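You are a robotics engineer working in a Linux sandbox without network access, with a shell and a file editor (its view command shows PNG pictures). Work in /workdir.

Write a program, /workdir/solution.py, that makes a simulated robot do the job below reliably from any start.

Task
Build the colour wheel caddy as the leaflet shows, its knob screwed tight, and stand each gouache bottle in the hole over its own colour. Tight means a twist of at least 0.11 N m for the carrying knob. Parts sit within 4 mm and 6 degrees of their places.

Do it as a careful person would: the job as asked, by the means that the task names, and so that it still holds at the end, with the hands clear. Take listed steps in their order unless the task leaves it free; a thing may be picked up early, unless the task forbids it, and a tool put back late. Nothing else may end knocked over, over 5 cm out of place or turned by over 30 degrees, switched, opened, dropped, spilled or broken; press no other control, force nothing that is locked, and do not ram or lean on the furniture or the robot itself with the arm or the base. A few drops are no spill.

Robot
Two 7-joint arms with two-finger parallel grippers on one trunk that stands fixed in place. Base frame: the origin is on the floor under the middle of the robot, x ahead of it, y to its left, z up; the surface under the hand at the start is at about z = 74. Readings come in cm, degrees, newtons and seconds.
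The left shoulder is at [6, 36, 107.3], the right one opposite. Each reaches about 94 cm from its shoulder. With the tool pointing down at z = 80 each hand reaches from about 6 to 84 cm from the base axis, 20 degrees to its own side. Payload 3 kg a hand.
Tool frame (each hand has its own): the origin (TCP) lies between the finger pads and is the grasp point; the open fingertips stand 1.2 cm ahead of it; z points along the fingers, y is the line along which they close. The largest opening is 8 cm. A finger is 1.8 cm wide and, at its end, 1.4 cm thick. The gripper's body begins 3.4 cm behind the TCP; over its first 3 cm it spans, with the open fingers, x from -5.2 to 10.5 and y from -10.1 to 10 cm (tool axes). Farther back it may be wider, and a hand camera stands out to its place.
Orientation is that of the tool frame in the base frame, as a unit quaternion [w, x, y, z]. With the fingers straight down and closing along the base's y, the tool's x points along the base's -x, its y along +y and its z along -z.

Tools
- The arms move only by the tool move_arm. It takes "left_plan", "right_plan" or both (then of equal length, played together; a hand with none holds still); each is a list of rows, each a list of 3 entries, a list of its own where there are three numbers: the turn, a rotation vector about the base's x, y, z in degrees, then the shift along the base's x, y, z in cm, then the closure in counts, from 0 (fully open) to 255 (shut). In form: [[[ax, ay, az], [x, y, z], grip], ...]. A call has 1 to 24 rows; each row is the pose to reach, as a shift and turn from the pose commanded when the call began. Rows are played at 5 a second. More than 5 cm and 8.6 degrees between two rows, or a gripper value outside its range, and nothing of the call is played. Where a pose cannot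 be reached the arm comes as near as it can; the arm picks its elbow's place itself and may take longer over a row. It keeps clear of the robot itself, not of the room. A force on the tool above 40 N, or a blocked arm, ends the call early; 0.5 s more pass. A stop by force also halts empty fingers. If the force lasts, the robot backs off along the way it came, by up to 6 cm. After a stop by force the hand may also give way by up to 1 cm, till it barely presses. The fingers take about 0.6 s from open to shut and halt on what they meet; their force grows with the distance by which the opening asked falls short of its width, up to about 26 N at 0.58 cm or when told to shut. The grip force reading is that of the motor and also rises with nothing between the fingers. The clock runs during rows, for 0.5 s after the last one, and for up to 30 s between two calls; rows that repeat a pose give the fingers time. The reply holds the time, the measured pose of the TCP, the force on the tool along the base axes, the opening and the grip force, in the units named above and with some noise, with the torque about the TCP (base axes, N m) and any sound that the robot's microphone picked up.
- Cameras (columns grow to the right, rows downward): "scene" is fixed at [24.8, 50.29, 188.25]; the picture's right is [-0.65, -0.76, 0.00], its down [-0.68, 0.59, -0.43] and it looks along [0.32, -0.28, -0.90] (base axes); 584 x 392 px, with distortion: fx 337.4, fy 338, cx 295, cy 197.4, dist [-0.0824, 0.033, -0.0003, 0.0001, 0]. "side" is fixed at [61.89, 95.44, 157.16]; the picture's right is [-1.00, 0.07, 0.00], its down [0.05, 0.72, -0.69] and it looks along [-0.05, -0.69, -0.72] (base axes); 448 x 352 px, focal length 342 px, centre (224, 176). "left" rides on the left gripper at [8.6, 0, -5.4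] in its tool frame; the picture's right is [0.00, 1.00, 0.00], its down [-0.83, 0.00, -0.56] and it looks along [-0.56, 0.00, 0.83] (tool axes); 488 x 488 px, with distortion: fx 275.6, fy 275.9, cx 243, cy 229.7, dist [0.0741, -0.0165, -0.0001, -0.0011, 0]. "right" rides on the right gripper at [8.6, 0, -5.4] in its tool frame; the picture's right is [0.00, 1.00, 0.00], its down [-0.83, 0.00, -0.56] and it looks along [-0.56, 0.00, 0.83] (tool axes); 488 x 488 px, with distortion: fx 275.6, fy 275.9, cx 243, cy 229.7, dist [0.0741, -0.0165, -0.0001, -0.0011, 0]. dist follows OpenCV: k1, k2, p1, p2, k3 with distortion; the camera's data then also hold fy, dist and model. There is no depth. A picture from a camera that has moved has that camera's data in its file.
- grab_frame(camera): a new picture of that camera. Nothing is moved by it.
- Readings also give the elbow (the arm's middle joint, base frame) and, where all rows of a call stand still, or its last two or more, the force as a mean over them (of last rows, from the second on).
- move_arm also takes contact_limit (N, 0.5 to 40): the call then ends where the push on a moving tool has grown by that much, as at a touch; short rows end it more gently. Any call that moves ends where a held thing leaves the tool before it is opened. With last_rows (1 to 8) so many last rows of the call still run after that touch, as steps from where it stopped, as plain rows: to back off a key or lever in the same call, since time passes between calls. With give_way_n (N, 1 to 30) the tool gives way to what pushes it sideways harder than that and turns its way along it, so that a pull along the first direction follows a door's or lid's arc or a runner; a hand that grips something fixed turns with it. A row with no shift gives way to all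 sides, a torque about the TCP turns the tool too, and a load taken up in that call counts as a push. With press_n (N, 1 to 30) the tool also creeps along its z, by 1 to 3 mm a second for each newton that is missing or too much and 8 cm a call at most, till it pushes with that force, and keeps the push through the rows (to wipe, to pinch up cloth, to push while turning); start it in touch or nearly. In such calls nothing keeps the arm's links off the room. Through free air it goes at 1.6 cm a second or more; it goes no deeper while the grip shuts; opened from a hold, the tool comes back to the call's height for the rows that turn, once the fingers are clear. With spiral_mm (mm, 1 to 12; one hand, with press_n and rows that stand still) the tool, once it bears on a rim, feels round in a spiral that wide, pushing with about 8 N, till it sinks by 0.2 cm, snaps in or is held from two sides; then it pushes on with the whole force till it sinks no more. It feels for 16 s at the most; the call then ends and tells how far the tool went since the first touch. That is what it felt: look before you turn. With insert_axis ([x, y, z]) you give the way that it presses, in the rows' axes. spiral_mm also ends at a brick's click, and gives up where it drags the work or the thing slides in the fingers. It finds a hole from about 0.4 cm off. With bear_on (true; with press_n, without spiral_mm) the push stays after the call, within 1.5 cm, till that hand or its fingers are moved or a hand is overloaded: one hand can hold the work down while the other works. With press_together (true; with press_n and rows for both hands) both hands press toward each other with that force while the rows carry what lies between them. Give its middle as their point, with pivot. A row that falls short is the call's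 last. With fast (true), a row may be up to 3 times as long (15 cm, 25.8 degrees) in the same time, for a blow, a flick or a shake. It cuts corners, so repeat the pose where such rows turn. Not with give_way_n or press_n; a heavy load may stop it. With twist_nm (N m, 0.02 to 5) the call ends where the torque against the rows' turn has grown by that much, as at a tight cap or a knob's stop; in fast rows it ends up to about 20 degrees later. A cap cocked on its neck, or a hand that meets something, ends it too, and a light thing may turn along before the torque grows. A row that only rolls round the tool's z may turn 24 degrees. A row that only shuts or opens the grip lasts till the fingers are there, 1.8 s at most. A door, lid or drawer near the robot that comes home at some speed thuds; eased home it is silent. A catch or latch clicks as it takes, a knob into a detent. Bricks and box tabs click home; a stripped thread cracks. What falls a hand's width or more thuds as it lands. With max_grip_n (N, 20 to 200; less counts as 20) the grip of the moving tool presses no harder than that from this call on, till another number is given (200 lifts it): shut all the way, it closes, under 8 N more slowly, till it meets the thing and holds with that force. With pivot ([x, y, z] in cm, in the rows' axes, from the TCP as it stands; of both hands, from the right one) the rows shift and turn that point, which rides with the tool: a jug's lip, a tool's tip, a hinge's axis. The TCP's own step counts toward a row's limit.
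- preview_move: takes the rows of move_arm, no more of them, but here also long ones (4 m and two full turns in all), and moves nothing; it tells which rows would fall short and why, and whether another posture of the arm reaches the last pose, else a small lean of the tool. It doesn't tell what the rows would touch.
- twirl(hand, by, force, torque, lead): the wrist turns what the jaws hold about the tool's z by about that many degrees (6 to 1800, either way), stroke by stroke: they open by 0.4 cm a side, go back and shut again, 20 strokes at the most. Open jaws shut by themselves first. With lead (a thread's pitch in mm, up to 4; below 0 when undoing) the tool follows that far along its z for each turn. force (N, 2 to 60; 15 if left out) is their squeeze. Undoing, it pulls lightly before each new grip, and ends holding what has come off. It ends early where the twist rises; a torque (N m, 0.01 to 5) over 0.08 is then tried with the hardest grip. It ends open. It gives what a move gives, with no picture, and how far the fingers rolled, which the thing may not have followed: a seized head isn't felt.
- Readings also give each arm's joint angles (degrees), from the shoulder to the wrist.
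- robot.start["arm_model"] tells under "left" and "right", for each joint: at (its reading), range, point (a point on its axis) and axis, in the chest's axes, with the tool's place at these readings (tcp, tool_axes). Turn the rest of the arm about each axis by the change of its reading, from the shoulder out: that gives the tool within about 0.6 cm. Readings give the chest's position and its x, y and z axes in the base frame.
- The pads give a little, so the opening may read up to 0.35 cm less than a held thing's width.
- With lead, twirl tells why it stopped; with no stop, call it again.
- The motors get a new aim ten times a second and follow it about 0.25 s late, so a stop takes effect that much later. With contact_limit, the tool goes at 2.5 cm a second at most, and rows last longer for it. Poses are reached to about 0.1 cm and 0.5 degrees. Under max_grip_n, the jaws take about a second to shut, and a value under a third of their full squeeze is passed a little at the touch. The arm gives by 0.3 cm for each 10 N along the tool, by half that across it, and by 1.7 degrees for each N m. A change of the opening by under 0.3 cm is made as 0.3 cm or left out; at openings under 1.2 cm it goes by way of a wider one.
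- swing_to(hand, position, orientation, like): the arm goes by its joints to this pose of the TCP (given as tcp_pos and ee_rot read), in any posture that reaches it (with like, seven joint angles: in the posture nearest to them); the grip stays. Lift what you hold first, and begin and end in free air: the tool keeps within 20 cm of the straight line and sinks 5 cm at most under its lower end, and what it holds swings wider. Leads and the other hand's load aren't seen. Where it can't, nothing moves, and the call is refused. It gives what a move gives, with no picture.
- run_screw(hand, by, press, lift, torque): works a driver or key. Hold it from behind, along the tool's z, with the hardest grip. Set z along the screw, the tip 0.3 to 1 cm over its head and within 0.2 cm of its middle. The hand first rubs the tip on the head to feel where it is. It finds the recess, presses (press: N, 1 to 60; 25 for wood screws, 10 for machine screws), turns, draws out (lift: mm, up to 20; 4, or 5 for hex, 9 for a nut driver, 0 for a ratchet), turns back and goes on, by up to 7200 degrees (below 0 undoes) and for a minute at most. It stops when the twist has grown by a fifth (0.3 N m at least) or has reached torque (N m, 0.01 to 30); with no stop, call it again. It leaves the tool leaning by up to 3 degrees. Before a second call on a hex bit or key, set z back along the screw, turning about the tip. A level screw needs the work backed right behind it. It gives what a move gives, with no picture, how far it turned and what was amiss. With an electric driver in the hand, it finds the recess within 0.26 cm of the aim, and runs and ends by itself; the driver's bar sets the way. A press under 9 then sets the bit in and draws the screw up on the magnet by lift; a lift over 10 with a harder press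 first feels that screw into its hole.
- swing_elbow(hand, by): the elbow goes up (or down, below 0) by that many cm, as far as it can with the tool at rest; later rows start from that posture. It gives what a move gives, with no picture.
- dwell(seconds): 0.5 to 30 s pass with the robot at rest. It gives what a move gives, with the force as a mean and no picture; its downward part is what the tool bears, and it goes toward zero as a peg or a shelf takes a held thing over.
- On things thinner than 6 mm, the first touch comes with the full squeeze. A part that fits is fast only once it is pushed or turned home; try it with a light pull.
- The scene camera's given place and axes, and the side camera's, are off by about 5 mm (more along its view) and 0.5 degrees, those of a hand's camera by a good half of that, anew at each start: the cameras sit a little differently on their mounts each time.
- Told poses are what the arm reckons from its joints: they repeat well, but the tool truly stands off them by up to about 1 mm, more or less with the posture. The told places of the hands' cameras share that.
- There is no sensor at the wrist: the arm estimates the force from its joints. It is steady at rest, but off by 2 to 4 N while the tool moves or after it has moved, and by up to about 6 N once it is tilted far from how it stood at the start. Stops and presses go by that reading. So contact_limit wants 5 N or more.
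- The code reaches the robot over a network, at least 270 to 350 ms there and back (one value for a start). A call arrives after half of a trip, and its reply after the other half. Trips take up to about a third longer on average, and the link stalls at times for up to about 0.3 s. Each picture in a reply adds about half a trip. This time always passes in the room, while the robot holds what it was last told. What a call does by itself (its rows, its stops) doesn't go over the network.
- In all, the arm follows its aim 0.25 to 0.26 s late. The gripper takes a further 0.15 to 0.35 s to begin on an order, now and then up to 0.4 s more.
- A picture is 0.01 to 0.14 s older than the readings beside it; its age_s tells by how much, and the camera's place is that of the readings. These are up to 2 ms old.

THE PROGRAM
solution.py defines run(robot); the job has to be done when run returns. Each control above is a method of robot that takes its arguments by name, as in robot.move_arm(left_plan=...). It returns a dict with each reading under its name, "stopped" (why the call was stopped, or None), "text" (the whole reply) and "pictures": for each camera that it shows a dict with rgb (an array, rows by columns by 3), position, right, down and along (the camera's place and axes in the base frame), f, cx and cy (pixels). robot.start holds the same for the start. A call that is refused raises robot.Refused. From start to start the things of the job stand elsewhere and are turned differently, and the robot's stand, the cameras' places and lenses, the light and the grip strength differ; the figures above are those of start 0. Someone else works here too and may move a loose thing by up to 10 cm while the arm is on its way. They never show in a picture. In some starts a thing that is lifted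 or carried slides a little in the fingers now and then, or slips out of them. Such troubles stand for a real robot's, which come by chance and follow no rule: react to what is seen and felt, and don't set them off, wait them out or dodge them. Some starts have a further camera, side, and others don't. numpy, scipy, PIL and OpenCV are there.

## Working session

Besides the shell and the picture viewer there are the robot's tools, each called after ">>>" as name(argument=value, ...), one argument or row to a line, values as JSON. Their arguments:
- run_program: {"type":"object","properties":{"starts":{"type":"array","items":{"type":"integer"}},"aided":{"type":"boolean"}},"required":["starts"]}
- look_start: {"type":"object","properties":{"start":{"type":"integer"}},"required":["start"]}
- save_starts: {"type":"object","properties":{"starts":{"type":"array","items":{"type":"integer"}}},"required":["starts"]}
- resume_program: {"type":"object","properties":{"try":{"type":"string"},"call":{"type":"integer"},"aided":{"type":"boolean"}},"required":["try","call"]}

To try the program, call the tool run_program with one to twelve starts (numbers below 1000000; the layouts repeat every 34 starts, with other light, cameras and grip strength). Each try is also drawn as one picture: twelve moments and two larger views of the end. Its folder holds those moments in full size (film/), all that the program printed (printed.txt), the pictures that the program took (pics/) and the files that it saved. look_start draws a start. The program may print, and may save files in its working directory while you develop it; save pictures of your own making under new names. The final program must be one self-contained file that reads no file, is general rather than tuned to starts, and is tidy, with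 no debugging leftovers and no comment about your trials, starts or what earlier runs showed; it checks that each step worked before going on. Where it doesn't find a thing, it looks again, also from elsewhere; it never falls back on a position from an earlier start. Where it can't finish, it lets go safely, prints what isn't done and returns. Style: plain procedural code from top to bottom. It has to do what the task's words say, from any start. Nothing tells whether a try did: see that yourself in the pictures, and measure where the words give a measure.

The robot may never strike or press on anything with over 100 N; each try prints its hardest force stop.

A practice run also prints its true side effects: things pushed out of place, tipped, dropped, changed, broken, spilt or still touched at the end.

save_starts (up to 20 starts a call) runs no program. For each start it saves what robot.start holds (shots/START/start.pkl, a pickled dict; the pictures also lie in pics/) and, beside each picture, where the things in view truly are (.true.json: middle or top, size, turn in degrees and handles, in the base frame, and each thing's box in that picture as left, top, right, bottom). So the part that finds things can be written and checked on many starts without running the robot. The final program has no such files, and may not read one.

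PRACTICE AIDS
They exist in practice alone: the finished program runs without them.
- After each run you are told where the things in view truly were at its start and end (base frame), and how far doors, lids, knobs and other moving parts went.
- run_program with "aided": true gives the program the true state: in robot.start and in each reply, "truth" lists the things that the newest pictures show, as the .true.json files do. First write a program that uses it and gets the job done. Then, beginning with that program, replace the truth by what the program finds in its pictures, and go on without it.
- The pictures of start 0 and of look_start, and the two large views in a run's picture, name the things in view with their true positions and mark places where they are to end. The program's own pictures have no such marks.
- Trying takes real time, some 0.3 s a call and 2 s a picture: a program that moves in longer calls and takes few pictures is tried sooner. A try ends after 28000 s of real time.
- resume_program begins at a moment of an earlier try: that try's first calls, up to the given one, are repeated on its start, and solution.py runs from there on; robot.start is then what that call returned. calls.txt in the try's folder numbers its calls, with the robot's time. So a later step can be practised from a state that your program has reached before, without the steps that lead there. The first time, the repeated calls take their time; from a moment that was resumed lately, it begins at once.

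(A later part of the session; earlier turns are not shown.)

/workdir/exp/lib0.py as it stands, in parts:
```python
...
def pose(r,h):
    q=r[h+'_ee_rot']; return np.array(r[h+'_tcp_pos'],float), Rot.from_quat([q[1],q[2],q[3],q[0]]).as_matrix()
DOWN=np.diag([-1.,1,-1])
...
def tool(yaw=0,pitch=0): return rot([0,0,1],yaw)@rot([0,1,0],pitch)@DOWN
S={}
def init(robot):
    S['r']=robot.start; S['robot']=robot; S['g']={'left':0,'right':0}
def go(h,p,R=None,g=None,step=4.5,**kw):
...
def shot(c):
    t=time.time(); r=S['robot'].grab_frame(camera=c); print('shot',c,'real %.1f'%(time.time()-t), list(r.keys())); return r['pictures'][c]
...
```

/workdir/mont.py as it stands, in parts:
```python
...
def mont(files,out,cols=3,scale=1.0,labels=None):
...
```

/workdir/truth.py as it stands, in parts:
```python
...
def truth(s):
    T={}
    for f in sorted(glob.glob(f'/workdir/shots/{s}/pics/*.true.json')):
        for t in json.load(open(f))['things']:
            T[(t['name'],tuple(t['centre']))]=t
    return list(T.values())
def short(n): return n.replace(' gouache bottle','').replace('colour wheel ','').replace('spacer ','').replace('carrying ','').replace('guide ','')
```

View /workdir/v/a.png

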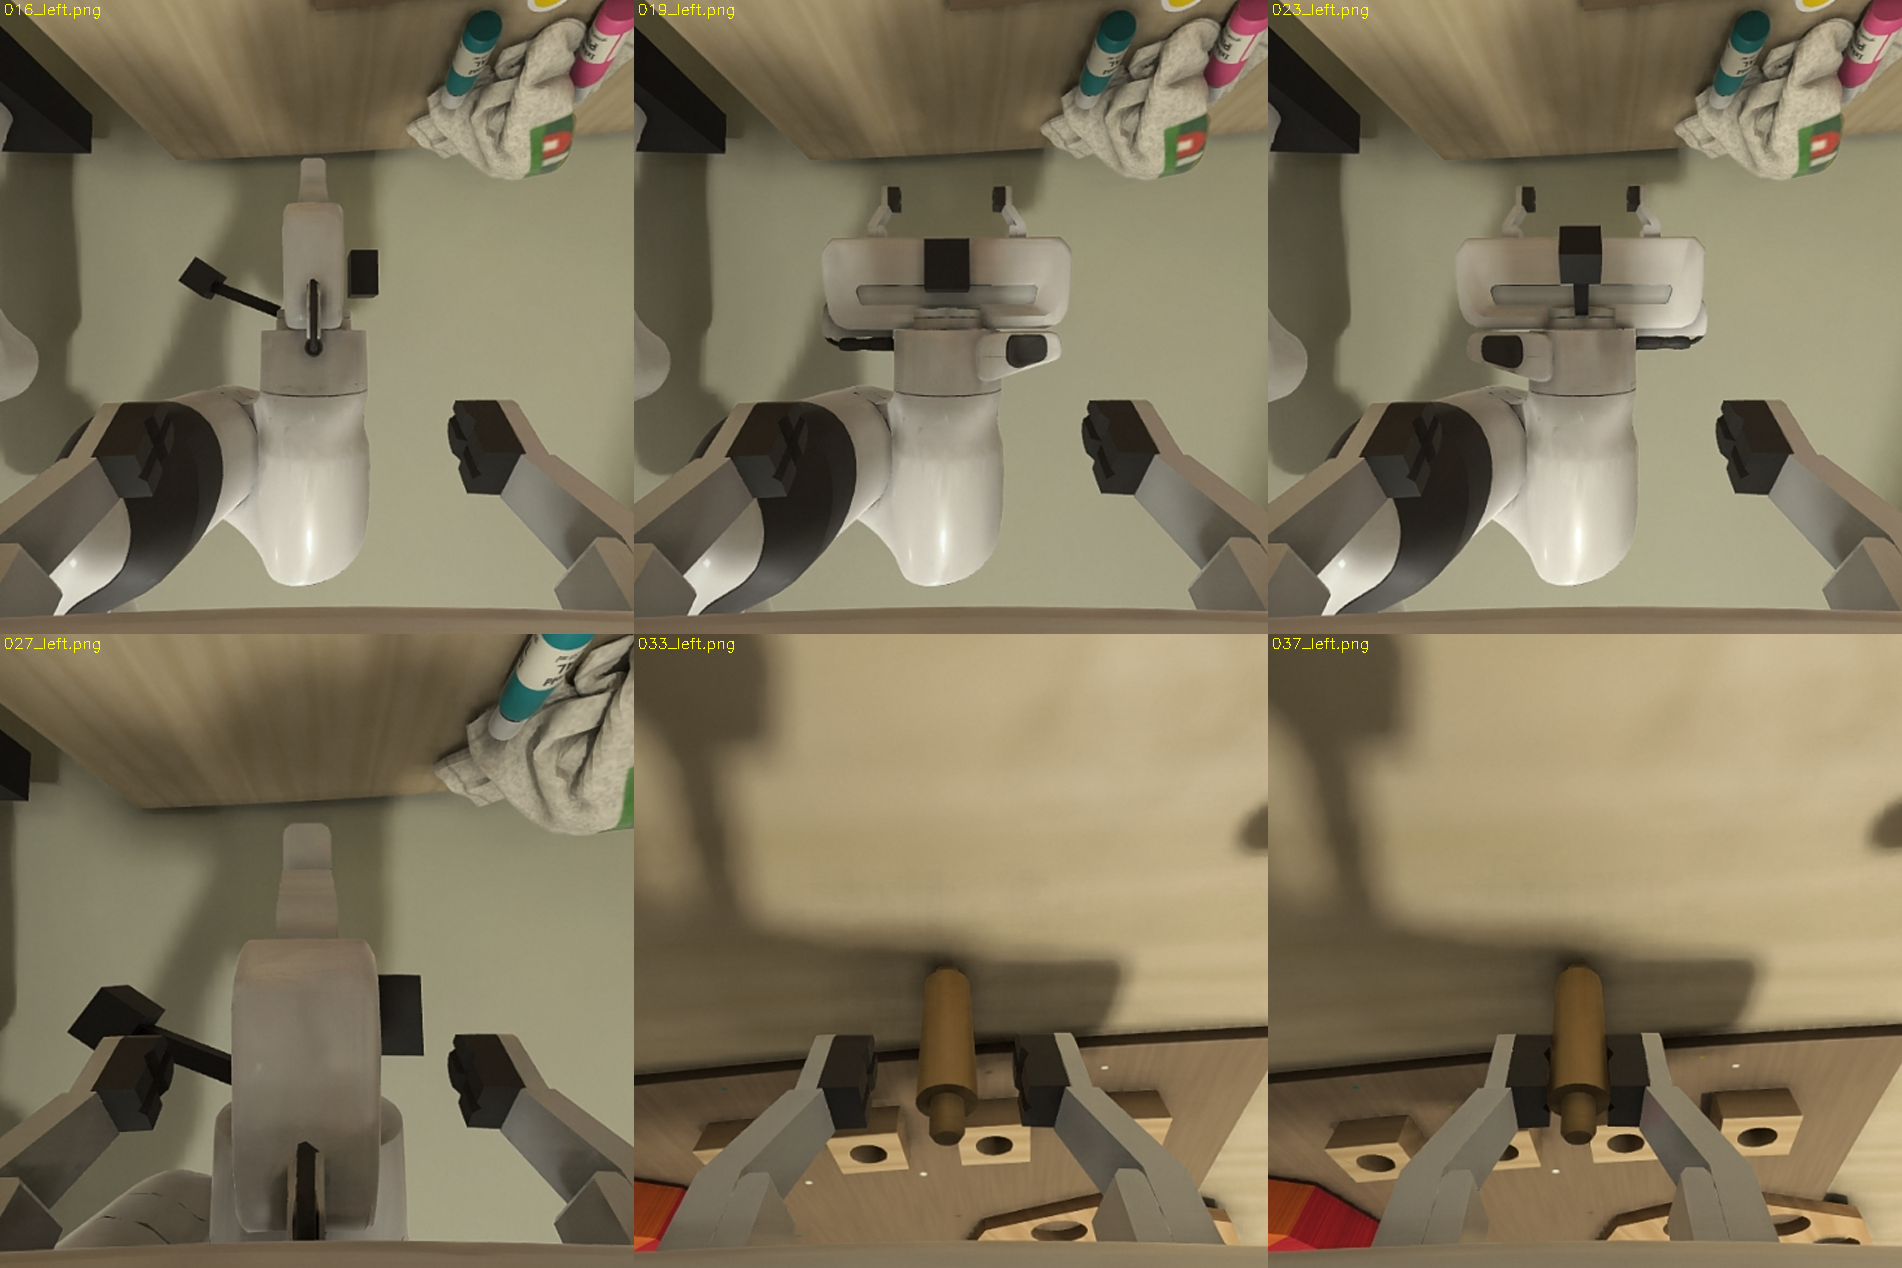

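```bash
cd /workdir; cat > cam.py <<'E'
import numpy as np, cv2, json, pickle
def load(path):
    c=json.load(open(path.replace('.png','.json'))); c={k:(np.array(v,float) if isinstance(v,list) else v) for k,v in c.items()}
    c['rgb']=cv2.imread(path)[:,:,::-1].copy(); return c
def proj(c,P):
    R=np.array([c['right'],c['down'],c['along']]); X=(np.asarray(P,float)-c['position'])@R.T
    z=np.maximum(X[...,2],1e-3); x=X[...,0]/z; y=X[...,1]/z
    k1,k2,p1,p2,k3=c.get('dist',np.zeros(5)); r2=x*x+y*y; r2c=np.minimum(r2,2.5); g=1+k1*r2c+k2*r2c**2+k3*r2c**3
    xd=x*g+2*p1*x*y+p2*(r2+2*x*x); yd=y*g+p1*(r2+2*y*y)+2*p2*x*y
    return np.stack([c['f']*xd+c['cx'],c.get('fy',c['f'])*yd+c['cy']],-1)
def ray(c,uv):
    K=np.array([[c['f'],0,c['cx']],[0,c.get('fy',c['f']),c['cy']],[0,0,1]])
    n=cv2.undistortPoints(np.array(uv,float).reshape(-1,1,2),K,np.array(c.get('dist',np.zeros(5)),float)).reshape(-1,2)
    d=np.c_[n,np.ones(len(n))]@np.array([c['right'],c['down'],c['along']]); return d/np.linalg.norm(d,axis=1)[:,None]
def onz(c,uv,z):
    d=ray(c,uv); return c['position']+d*((z-c['position'][2])/d[:,2])[:,None]
def ortho(c,o,ex,ey,w,h,res):
    u,v=np.meshgrid((np.arange(w)-w/2)*res,(np.arange(h)-h/2)*res)
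    P=np.array(o)+u[...,None]*ex+v[...,None]*ey
    uv=proj(c,P).astype(np.float32)
    return cv2.remap(c['rgb'],uv[...,0],uv[...,1],cv2.INTER_LINEAR)
E
python3 - <<'E'
from cam import *; from truth import *; from mont import *
ims=[];L=[]
for s in range(34):
    T={short(t['name']):t for t in truth(s)}
    if 'caddy project board' not in T: continue
    b=T['caddy project board']; 
    if s==1: print(b)
    a=np.radians(b['yaw']); ex=np.array([np.cos(a),np.sin(a),0]); ey=-np.array([-np.sin(a),np.cos(a),0])
    c=load(f'shots/{s}/pics/000_scene.png')
    im=ortho(c,np.array(b['centre'])-[0,0,.6],ex,ey,380,260,0.4)[:,:,::-1].copy()
    for x in range(-60,61,20): cv2.line(im,(int(190+x/.4),0),(int(190+x/.4),6),(0,0,255))
    for y in range(-40,41,10): cv2.line(im,(0,int(130+y/.4)),(6,int(130+y/.4)),(0,0,255))
    ims.append(im);L.append(f"{s} {b['centre'][:2]} {b['yaw']} {b['size'][:2]}")
mont(ims[:25],'v/a.png',5,1,L)
E
```

```text
{'name': 'caddy project board', 'centre': [74.0, 1.2, 74.8], 'size': [79.6, 33.8, 1.8], 'yaw': -96.0, 'tilt': 0, 'foot_top_z': [73.9, 75.7], 'box': [44, 118, 234, 339]}
```

View /workdir/v/a.png

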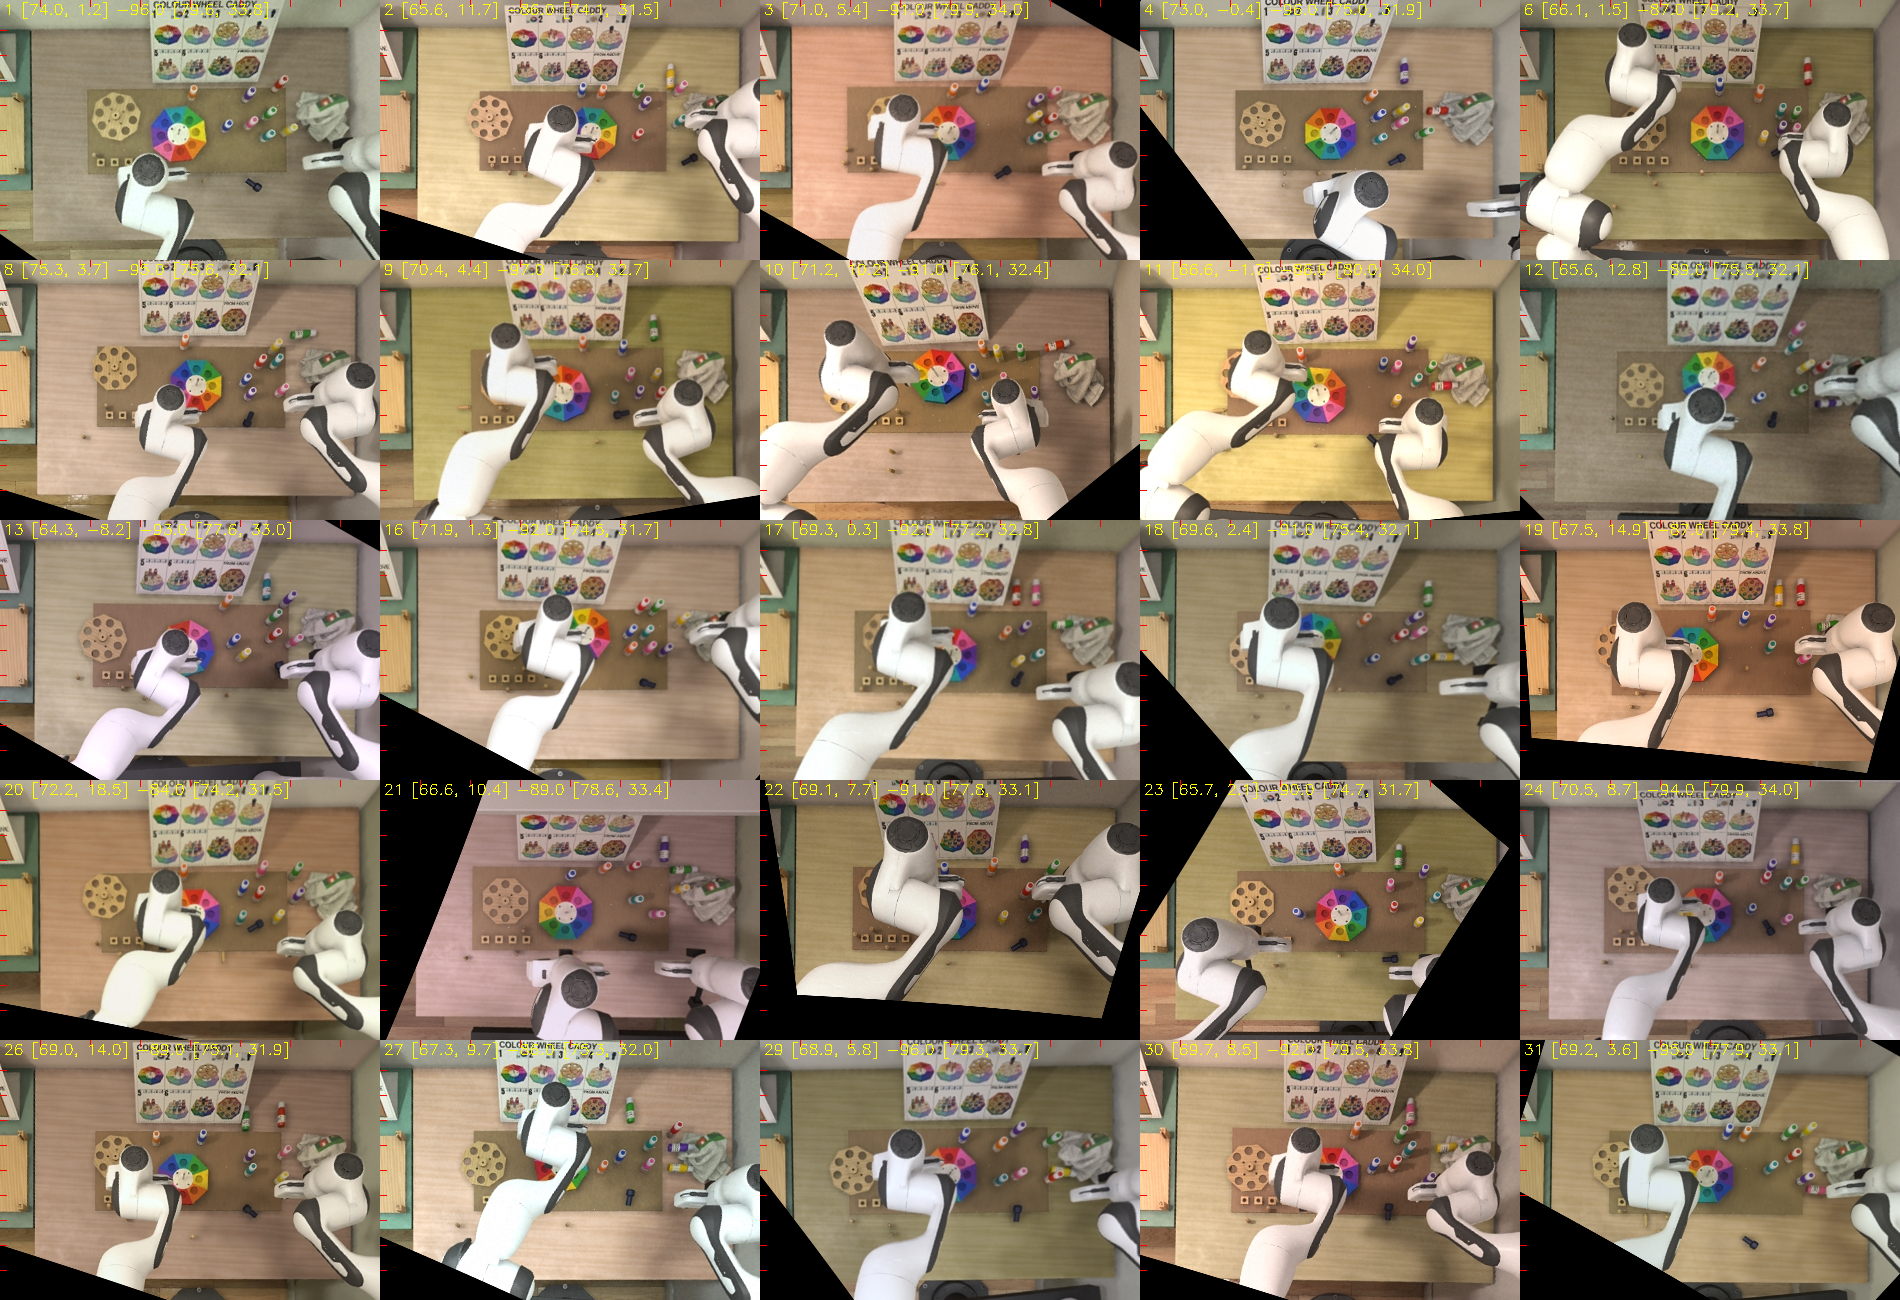

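```bash
cd /workdir; cat > exp/fit0.py <<'E'
import sys; sys.path.insert(0,'/workdir')
from cam import *
from scipy.spatial.transform import Rotation as Rot
from scipy.ndimage import map_coordinates
CT=np.array([[0,1,0],[-0.8281,0,-0.5607],[-0.5607,0,0.8281]])
def corrected(c,e):
    Rc=np.array([c['right'],c['down'],c['along']]); Rt=Rc.T@CT  # tool axes as columns
    tcp=c['position']-Rt@np.array([8.6,0,-5.4]); dR=Rot.from_rotvec(np.radians(e[3:6])).as_matrix()
    d=dict(c); d['position']=tcp+Rt@(np.array([8.6,0,-5.4])+e[:3]); A=(Rt@dR@CT.T).T
    d['right'],d['down'],d['along']=A; return d
def circle(c,r,n,ax=None):
    t=np.arange(n)*2*np.pi/n; e=np.c_[np.cos(t),np.sin(t),0*t]; return c+r*e, np.c_[-np.sin(t),np.cos(t),0*t]
def seg(a,b,n):
    t=(np.arange(n)+.5)/n; a=np.array(a,float);b=np.array(b,float); return a+t[:,None]*(b-a), np.tile((b-a)/np.linalg.norm(b-a),(n,1))
def search(c,P,T,reach):
    if 'f32' not in c: c['f32']=cv2.GaussianBlur(c['rgb'].astype(np.float32),(0,0),0.6)
    uv=proj(c,P); t=proj(c,P+.01*T)-uv; t/=np.linalg.norm(t,axis=1)[:,None]+1e-9; n=np.c_[-t[:,1],t[:,0]]
    s=np.arange(-reach-1,reach+1.01,.5); g=uv[:,None]+s[None,:,None]*n[:,None]
    I=sum(cv2.remap(c['f32'],(g+k*t[:,None])[...,0].astype(np.float32),(g+k*t[:,None])[...,1].astype(np.float32),cv2.INTER_CUBIC) for k in(-1,0,1))/3
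    G=np.linalg.norm(I[:,2:]-I[:,:-2],axis=2); s=s[1:-1]
    pk=(G[:,1:-1]>=G[:,2:])&(G[:,1:-1]>G[:,:-2]); sc=G[:,1:-1]*pk*np.exp(-.5*(s[1:-1]/(reach*.7))**2)
    k=sc.argmax(1)+1; i=np.arange(len(P)); a,b,d=G[i,k-1],G[i,k],G[i,k+1]
    off=s[k]+.25*(a-d)/(a-2*b+d-1e-9); w=np.minimum(sc.max(1)/15,1)*(uv.min(1)>4)*(uv[:,0]<484)*((uv[:,1]<300)|((abs(uv[:,0]-243)<100)&(uv[:,1]<460)))
    return uv+np.clip(off,-reach,reach)[:,None]*n,n,w
def fit(model,x,cs,prior,reaches=(8,5,3,2,1.5,1.5),draw=None):
    x=np.array(x,float); x0=x.copy()
    for reach in reaches:
        obs=[]
        for c in cs:
            cc=corrected(c,x[-6:]); P,T=model(x,cc); obs.append(search(cc,P,T,reach))
        def res(x):
            o=[]
            for c,(q,n,w) in zip(cs,obs):
                cc=corrected(c,x[-6:]); o.append(((proj(cc,model(x,cc)[0])-q)*n).sum(1))
            return np.concatenate(o)
        W=np.concatenate([o[2] for o in obs])
        for it in range(4):
            r=res(x); J=np.stack([(res(x+1e-3*e)-r)/1e-3 for e in np.eye(len(x))],1)
            w=W/(1+(r/(reach/3))**2); Pm=np.diag(1/np.array(prior)**2)
            x-=np.linalg.solve(J.T@(J*w[:,None])+Pm,J.T@(w*r)+Pm@(x-x0))
    print('rms',np.sqrt((w*r*r).sum()/w.sum()),'sd',np.round(np.sqrt(np.diag(np.linalg.inv(J.T@(J*w[:,None])+Pm)))*.3,3))
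    if draw:
        ims=[]
        for c in cs:
            cc=corrected(c,x[-6:]); im=cv2.resize(c['rgb'][:,:,::-1],None,fx=2,fy=2,interpolation=cv2.INTER_CUBIC)
            for u in proj(cc,model(x,cc)[0]): cv2.circle(im,tuple(np.round(u*2+.5).astype(int)),1,(255,0,255),-1)
            ims.append(im[:760])
        from mont import mont; mont(ims,draw,2,1)
    return x
def pol(r,a): return np.array([r*np.cos(np.radians(a)),r*np.sin(np.radians(a)),0])
def cat(L): return np.concatenate([l[0] for l in L]),np.concatenate([l[1] for l in L])
if __name__=='__main__':
    np.set_printoptions(precision=3,suppress=True,linewidth=150)
    def base(x,c):
        o=x[:3];a=x[3];ap,rr,rp,rd,rq,rh,hr,rrod=x[4:12];L=[];R=ap/np.cos(np.pi/8)
        for k in range(8):
            L+=[seg(o+pol(R,a+45*k-22.5),o+pol(R,a+45*k+22.5),10),seg(o+pol(4.5,a+45*k+22.5),o+pol(R,a+45*k+22.5),8),circle(o+pol(rr,a+45*k),rp,16)]
        L+=[circle(o,rd,40)]+[circle(o+pol(rq,a+45+90*k),rh,12) for k in range(4)]
        return cat(L)
    cs=[load(f'/workdir/runs/003_start0/pics/{n:03d}_left.png') for n in(10,13,16,26)]
    for a in (18,):
        x=fit(base,[62.1,21.9,76.6,a,10.5,6.4,1.7,4.3,3.4,.42,7.6,.3,0,0,0,0,0,0],cs,[1]*3+[5]+[1]*8+[.3]*6,draw='/workdir/v/a.png'); print(x)
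    e=x[-6:]
    def plate(x,c):
        o=x[:3];a=x[3];ap,rr,rp,rq,rh,hb,rb,rc=x[4:12];L=[];R=ap/np.cos(np.pi/8)
        for k in range(8):
            L+=[seg(o+pol(R,a+45*k-22.5),o+pol(R,a+45*k+22.5),10),circle(o+pol(rr,a+45*k),rp,16)]
        L+=[circle(o+[0,0,hb],rb,24),circle(o+[0,0,hb],rc,12)]+[circle(o+pol(rq,a+45+90*k),rh,12) for k in range(4)]
        return cat(L)
    cs=[load(f'/workdir/runs/003_start0/pics/{n:03d}_left.png') for n in(18,21,23)]
    x=fit(plate,[66.3,54.3,75.2,-150,9.1,6.4,1.8,3.4,.45,1.6,1.5,.4,*e],cs,[1]*3+[5]+[1]*8+[.003]*6,draw='/workdir/v/b.png'); print(x)
E
python3 exp/fit0.py
```

```text
rms 0.150913095698753 sd [0.012 0.086 0.005 0.017 0.004 0.003 0.001 0.003 0.003 0.002 0.3   0.3   0.014 0.085 0.012 0.019 0.014 0.012]
[62.078 21.922 76.77  17.86  10.499  6.774  1.641  4.365  3.39   0.404  7.6    0.3   -0.066  0.062 -0.106 -0.264 -0.056 -0.182]
rms 0.25132137080604267 sd [0.004 0.002 0.006 0.014 0.004 0.003 0.001 0.003 0.002 0.005 0.003 0.004 0.001 0.001 0.001 0.001 0.001 0.001]
[  66.219   54.261   75.301 -150.32     9.045    6.726    1.661    3.364    0.459    1.597    1.577    0.431   -0.066    0.062   -0.106   -0.264
   -0.056   -0.182]
```

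View /workdir/v/a.png

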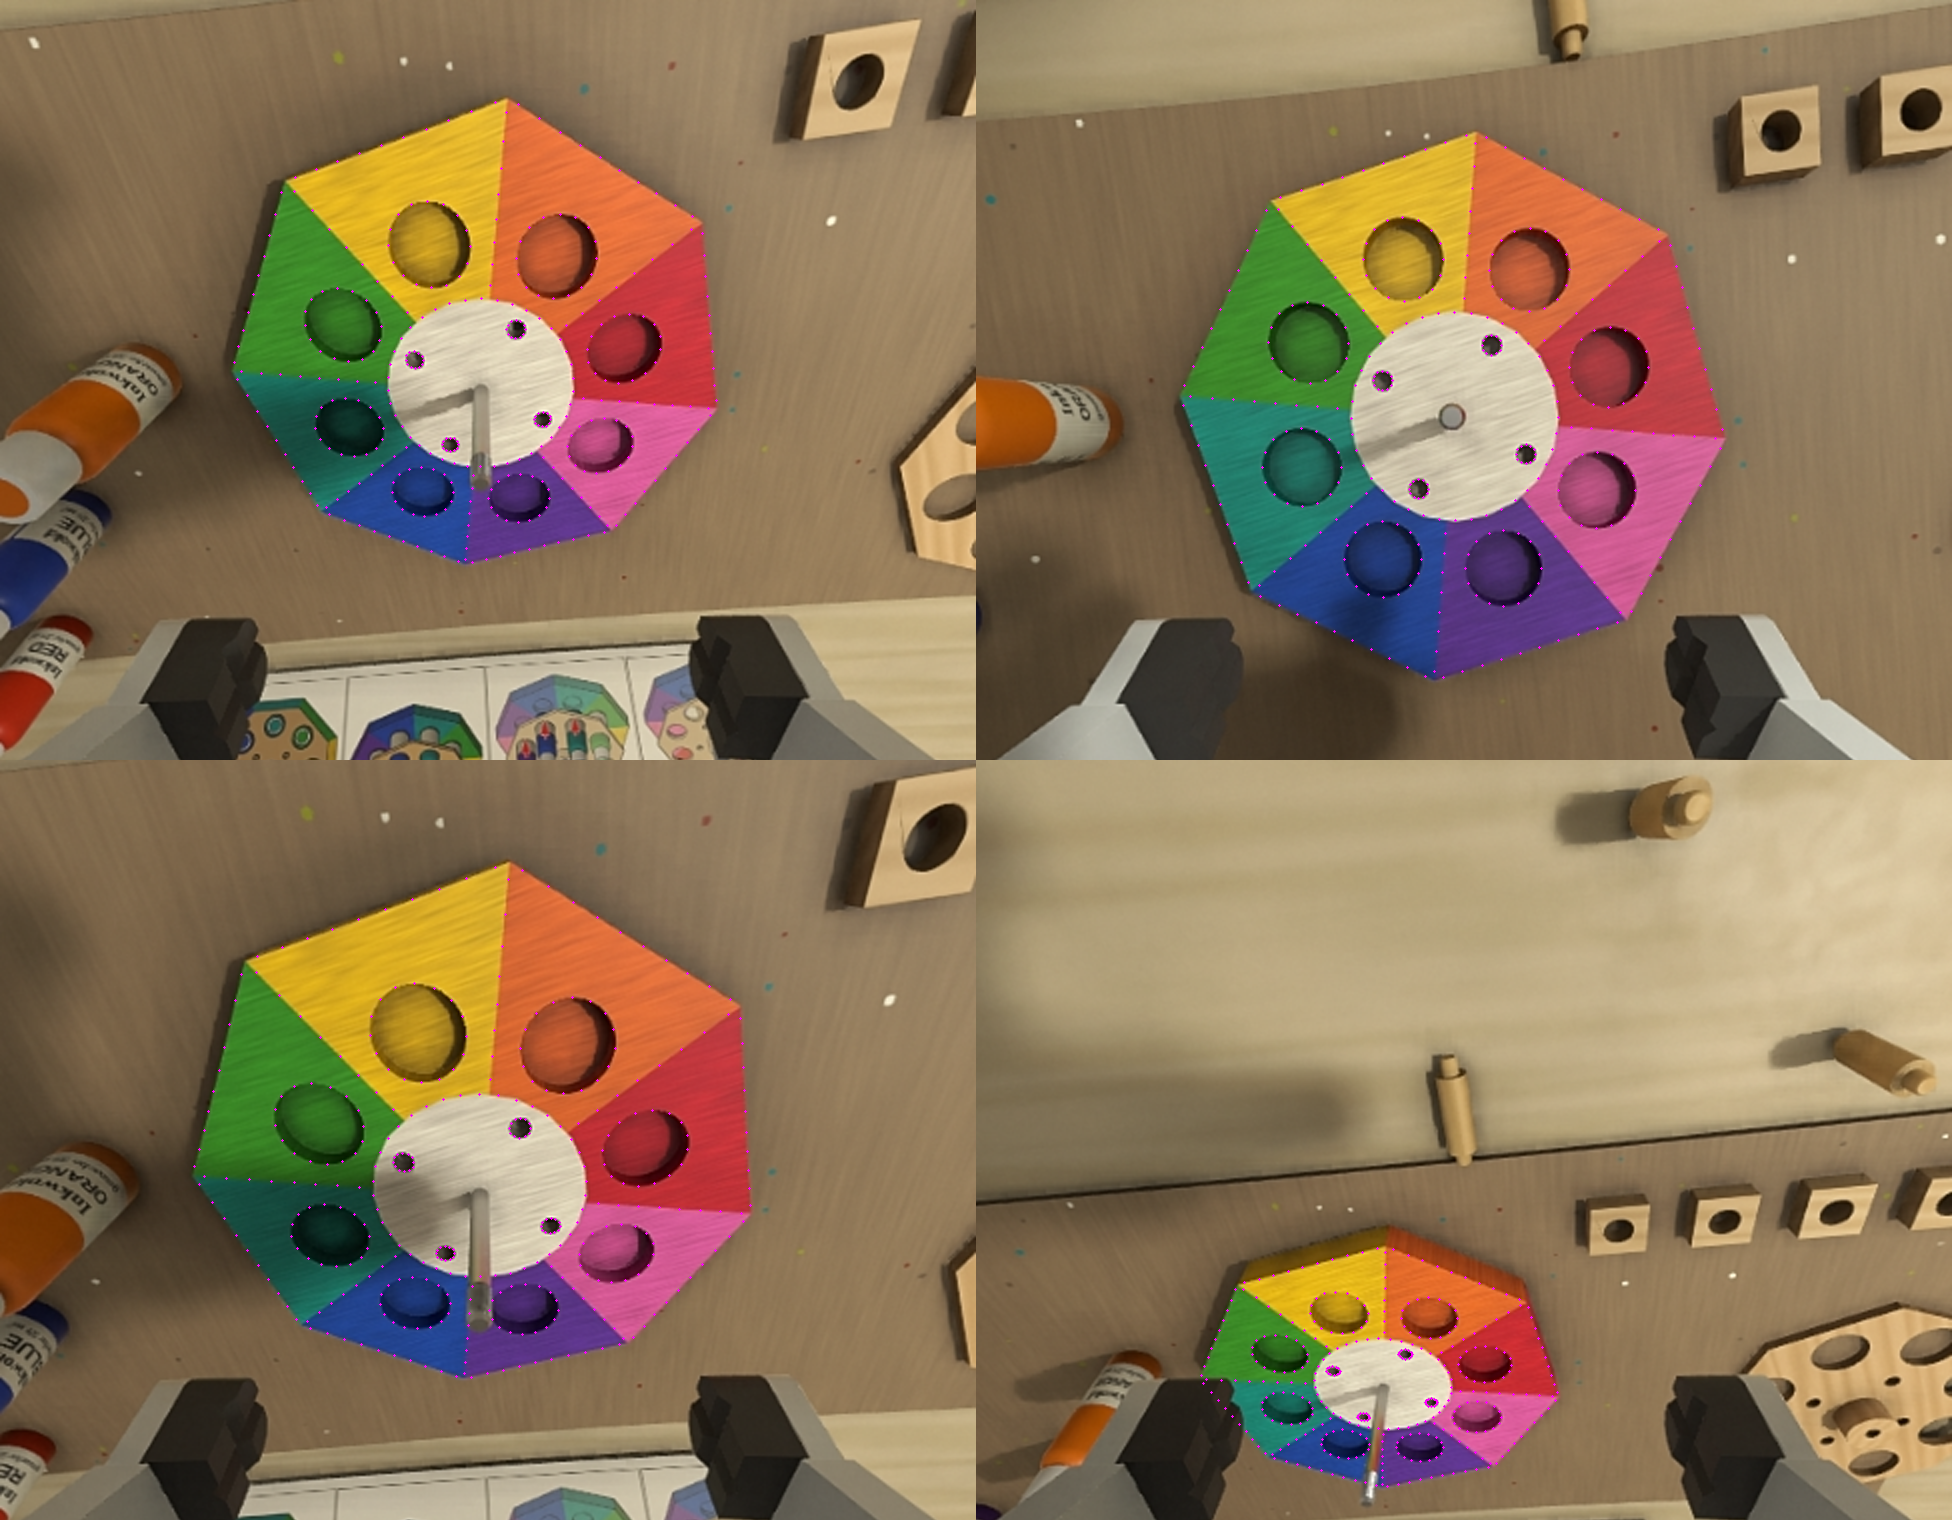

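```bash
cd /workdir; cat > exp/lib1.py <<'E'
def tr(name):
    r=S['robot'].dwell(seconds=0.5); S['r']=r
    r=S['robot'].grab_frame(camera='side')
    return [(t['centre'],t.get('yaw'),t.get('tilt')) for t in r['truth'] if name in t['name']]
def show(tag,r,h='left'):
    S['r']=r
    p,R=pose(r,h)
    print(tag,'t',r['t'],p,np.round(np.degrees(Rot.from_matrix(R@DOWN.T).as_rotvec()),2),'F',r.get(h+'_mean force',r[h+'_wrist_force']),'T',r[h+'_torque'],'w',r[h+'_gripper_width'],r[h+'_grip_force'],'stop',r['stopped'],{k:v for k,v in r.items() if not k.startswith(('left_','right_','chest','left joints','right joints')) and k not in('t','text','truth','pictures','stopped')})
def rel(h,d,w=(0,0,0),n=1,hold=0,**kw):
    rows=[[list(np.array(w,float)*k/n),list(np.array(d,float)*k/n),S['g'][h]] for k in range(1,n+1)]
    r=S['robot'].move_arm(**{h+'_plan':rows+rows[-1:]*hold},**kw); show('rel %s %s'%(np.round(d,2),kw),r,h); return r
def settle(h,p,R,n=2):
    for i in range(n):
        p0,R0=pose(S['r'],h); rel(h,np.array(p)-p0,np.degrees(Rot.from_matrix(R@R0.T).as_rotvec()))
def pol(r,a): return np.array([r*np.cos(np.radians(a)),r*np.sin(np.radians(a)),0])
E
cat exp/lib0.py exp/lib1.py > solution.py; cat >> solution.py <<'E'
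def run(robot):
    init(robot)
    h='left'
    go(h,[41.1,44.3,90],tool(),g=150)
    for i in range(3): rel(h,[0,0,0])
    for i in range(3): rel(h,[0.03,0,0])
    for i in range(3): rel(h,[0,0.1,0])
    settle(h,[41.1,44.3,90],tool(),3)
    B=np.array([62.08,21.92,76.77])
    for k,(pp,off,err) in enumerate([([41.1,44.3],0.15,[0,0,0]),([35.8,54.8],0.0,[0.12,0,0]),([32.6,33.7],-0.2,[0,0.25,0])]):
        go(h,[*pp,90],tool(),g=150)
        go(h,[pp[0]+off,pp[1],78.4],tool()); settle(h,[pp[0]+off,pp[1],78.4],tool(),1)
        S['g'][h]=255; rel(h,[0,0,0],hold=1)
        go(h,[pp[0]+off,pp[1],90],tool()); shot(h); print(tr('pillar'),S['r']['left_tcp_pos'])
        a=17.86+45+90*k
        H=B+pol(3.39,a); R=tool(((a+90)%180)-90)
        go(h,[H[0],H[1],90],R)
        t=H+err+[0,0,4.4+0.4]
        go(h,t,R); settle(h,t,R); shot(h); print(H,tr('pillar'))
        r=rel(h,[0,0,-1.5],n=6,contact_limit=6)
        print(tr('pillar'))
        r=rel(h,[0,0,0],hold=3,press_n=15,spiral_mm=4); print(r['text'][-400:])
        print(tr('pillar'),tr('base')); shot(h)
        S['g'][h]=170; rel(h,[0,0,0],hold=1)
        p,_=pose(S['r'],h); go(h,[p[0],p[1],92]); print(tr('pillar'))
    go(h,[B[0],B[1],92],tool(),g=170)
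    go(h,[B[0],B[1],83.3],tool())
    S['g'][h]=255; rel(h,[0,0,0],hold=3)
    rel(h,[0,0,1],n=3,hold=3); print(tr('base'))
    rel(h,[0,8,0],n=6,hold=3); print(tr('base'))
    rel(h,[0,0,-1.3],n=6,contact_limit=6); print(tr('base'))
    S['g'][h]=170; rel(h,[0,0,0],hold=1)
    rel(h,[0,0,12],n=4)
E
```

```text
(no output)
```

>>> run_program(
  starts=[0],
  aided=true,
)

```text
start 0: the program ran to its end; ended at 169 s after 111 calls; force stops 0; side effects: none; picture: runs/005_start0/film.png
truly, at the start (base frame, cm): colour wheel base middle [62.1, 21.9, 79.4], turned 18.0 degrees; spacer pillar middle [35.8, 54.8, 76.8], turned 166.0 degrees; spacer pillar middle [41.1, 44.3, 76.8], turned -67.0 degrees; spacer pillar middle [32.6, 33.7, 76.8], turned 30.0 degrees; spacer pillar middle [44.1, 26.7, 74.8], turned 98.0 degrees; guide plate middle [66.3, 54.3, 75.7], turned -150.0 degrees; red gouache bottle middle [81.2, -5.7, 79.6], turned 145.0 degrees; orange gouache bottle middle [62.2, 5.6, 79.6], turned 154.0 degrees; yellow gouache bottle middle [65.2, -10.9, 79.6], turned 89.0 degrees; green gouache bottle middle [85.8, -18.5, 79.6], turned -27.0 degrees; teal gouache bottle middle [68.0, -28.1, 75.6], turned -175.0 degrees; blue gouache bottle middle [70.9, -0.8, 79.6], turned 101.0 degrees; purple gouache bottle middle [79.4, -11.9, 79.6], turned -36.0 degrees; pink gouache bottle middle [79.8, -26.4, 76.1], turned 15.0 degrees; carrying knob middle [59.3, -13.4, 76.2], turned 175.0 degrees; painted t-shirt middle [76.1, -34.2, 76.9], its own corners (two of the hem, then the upper outer ends) [[74.7, -26.2, 74.2], [76.3, -33.4, 74.1], [66.9, -40.1, 74.1], [83.1, -27.8, 74.1]], the middle of its top edge [74.7, -42.8, 74.5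], 21% lying open
truly, at the end (base frame, cm): colour wheel base middle [62.1, 30.0, 79.4], turned 18.0 degrees; spacer pillar middle [57.8, 42.6, 75.4], turned 107.0 degrees; spacer pillar middle [63.6, 33.0, 78.8], turned 1.0 degrees; spacer pillar middle [60.5, 27.0, 78.8], turned 92.0 degrees; spacer pillar middle [44.1, 26.7, 74.8], turned 98.0 degrees; guide plate middle [66.3, 54.3, 75.7], turned -150.0 degrees; red gouache bottle middle [81.2, -5.7, 79.6], turned 145.0 degrees; orange gouache bottle middle [62.2, 5.6, 79.6], turned 154.0 degrees; yellow gouache bottle middle [65.2, -10.9, 79.6], turned 89.0 degrees; green gouache bottle middle [85.8, -18.5, 79.6], turned -27.0 degrees; teal gouache bottle middle [68.0, -28.1, 75.6], turned -175.0 degrees; blue gouache bottle middle [70.9, -0.8, 79.6], turned 101.0 degrees; purple gouache bottle middle [79.4, -11.9, 79.6], turned -36.0 degrees; pink gouache bottle middle [79.8, -26.4, 76.1], turned 15.0 degrees; carrying knob middle [59.3, -13.9, 76.2], turned -127.0 degrees; caddy project board middle [64.8, 18.9, 74.9], turned -84.0 degrees
pped in row 4 (left hand)': 'it sank and bears again, or is held from two sides; the commanded pose is now the measured one'}
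.3]
right_elbow: [19.49, -32.39, 136.8]
left joints allow a turn about the tool's z of: [270.0, -80.0]
the left tool went since the first touch: [-0.15, -0.43, -0.88]
chest position: [0.02, -0.01, 107.31]
chest axes: [[1.0, 0.0, -0.0001], [0.0, 1.0, 0.0], [0.0001, 0.0, 1.0]]
stopped in row 4 (left hand): it sank and bears again, or is held from two sides; the commanded pose is now the measured one
[([59.8, 35.8, 75.4], -82.0, 90), ([63.6, 25.0, 78.8], 1.0, 0), ([60.5, 18.9, 78.8], 92.0, 1), ([44.1, 26.7, 74.8], 98.0, 90)] [([62.1, 22.0, 79.4], 18.0, 0)]
shot left real 1.3 ['stopped', 'text', 'taken', 'truth', 'pictures']
rel [0 0 0] {} t 142.1 [60.31 18.71 80.28] [-0.24 -0.24 62.52] F [-0.64, 0.08, -0.04] T [-0.08, -0.18, -0.09] w 2.62 0.1 stop None {}
go left [60.31 18.71 92.  ] -> [60.31, 18.71, 92.03] t 143.7 stop None pics [] real 0.7
[([59.8, 35.8, 75.4], -82.0, 90), ([63.6, 25.0, 78.8], 1.0, 0), ([60.5, 19.0, 78.8], 92.0, 0), ([44.1, 26.7, 74.8], 98.0, 90)]
go left [62.08 21.92 92.  ] -> [62.08, 21.9, 92.03] t 148.1 stop None pics [] real 1.2
go left [62.08 21.92 83.3 ] -> [62.09, 21.99, 83.31] t 149.5 stop None pics [] real 0.6
rel [0 0 0] {} t 151.6 [62.09 21.95 83.32] [0.11 0.11 0.11] F [-0.92, 0.61, -0.03] T [-0.12, -0.23, -0.02] w 0.72 25.9 stop None {}
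rel [0 0 1] {} t 153.7 [62.   21.93 84.3 ] [0.23 0.11 0.11] F [0.04, -0.37, -5.01] T [0.07, 0.02, -0.14] w 0.74 26.3 stop None {}
[([62.0, 22.0, 80.4], 18.0, 0)]
rel [0 8 0] {} t 158.4 [62.06 29.93 84.27] [0.23 0.11 0.57] F [0.37, -0.89, -5.36] T [0.16, -0.08, -0.02] w 0.74 26.0 stop None {}
[([62.0, 30.0, 80.4], 18.0, 0)]
rel [ 0.   0.  -1.3] {'contact_limit': 6} t 162.9 [62.08 29.94 83.34] [0.23 0.11 0.57] F [0.8, 0.3, -5.9] T [0.06, -0.02, 0.0] w 0.74 26.2 stop stopped in row 6 (left hand): the force on the tool changed by as much as was asked; the commanded pose now lies on the row's line, as far along as the tool got {'stopped in row 6 (left hand)': "the force on the tool changed by as much as was asked; the commanded pose now lies on the row's line, as far along as the tool got"}
[([62.0, 30.0, 79.4], 18.0, 0)]
rel [0 0 0] {} t 166.7 [62.09 29.94 83.35] [0.23 0.11 0.57] F [0.69, 0.36, -1.69] T [0.04, -0.01, -0.04] w 2.64 0.1 stop None {}
rel [ 0  0 12] {} t 168.6 [62.07 29.93 95.32] [0.23 0.11 0.57] F [-0.8, -0.6, 0.4] T [-0.02, -0.11, -0.09] w 2.64 0.0 stop None {}
```

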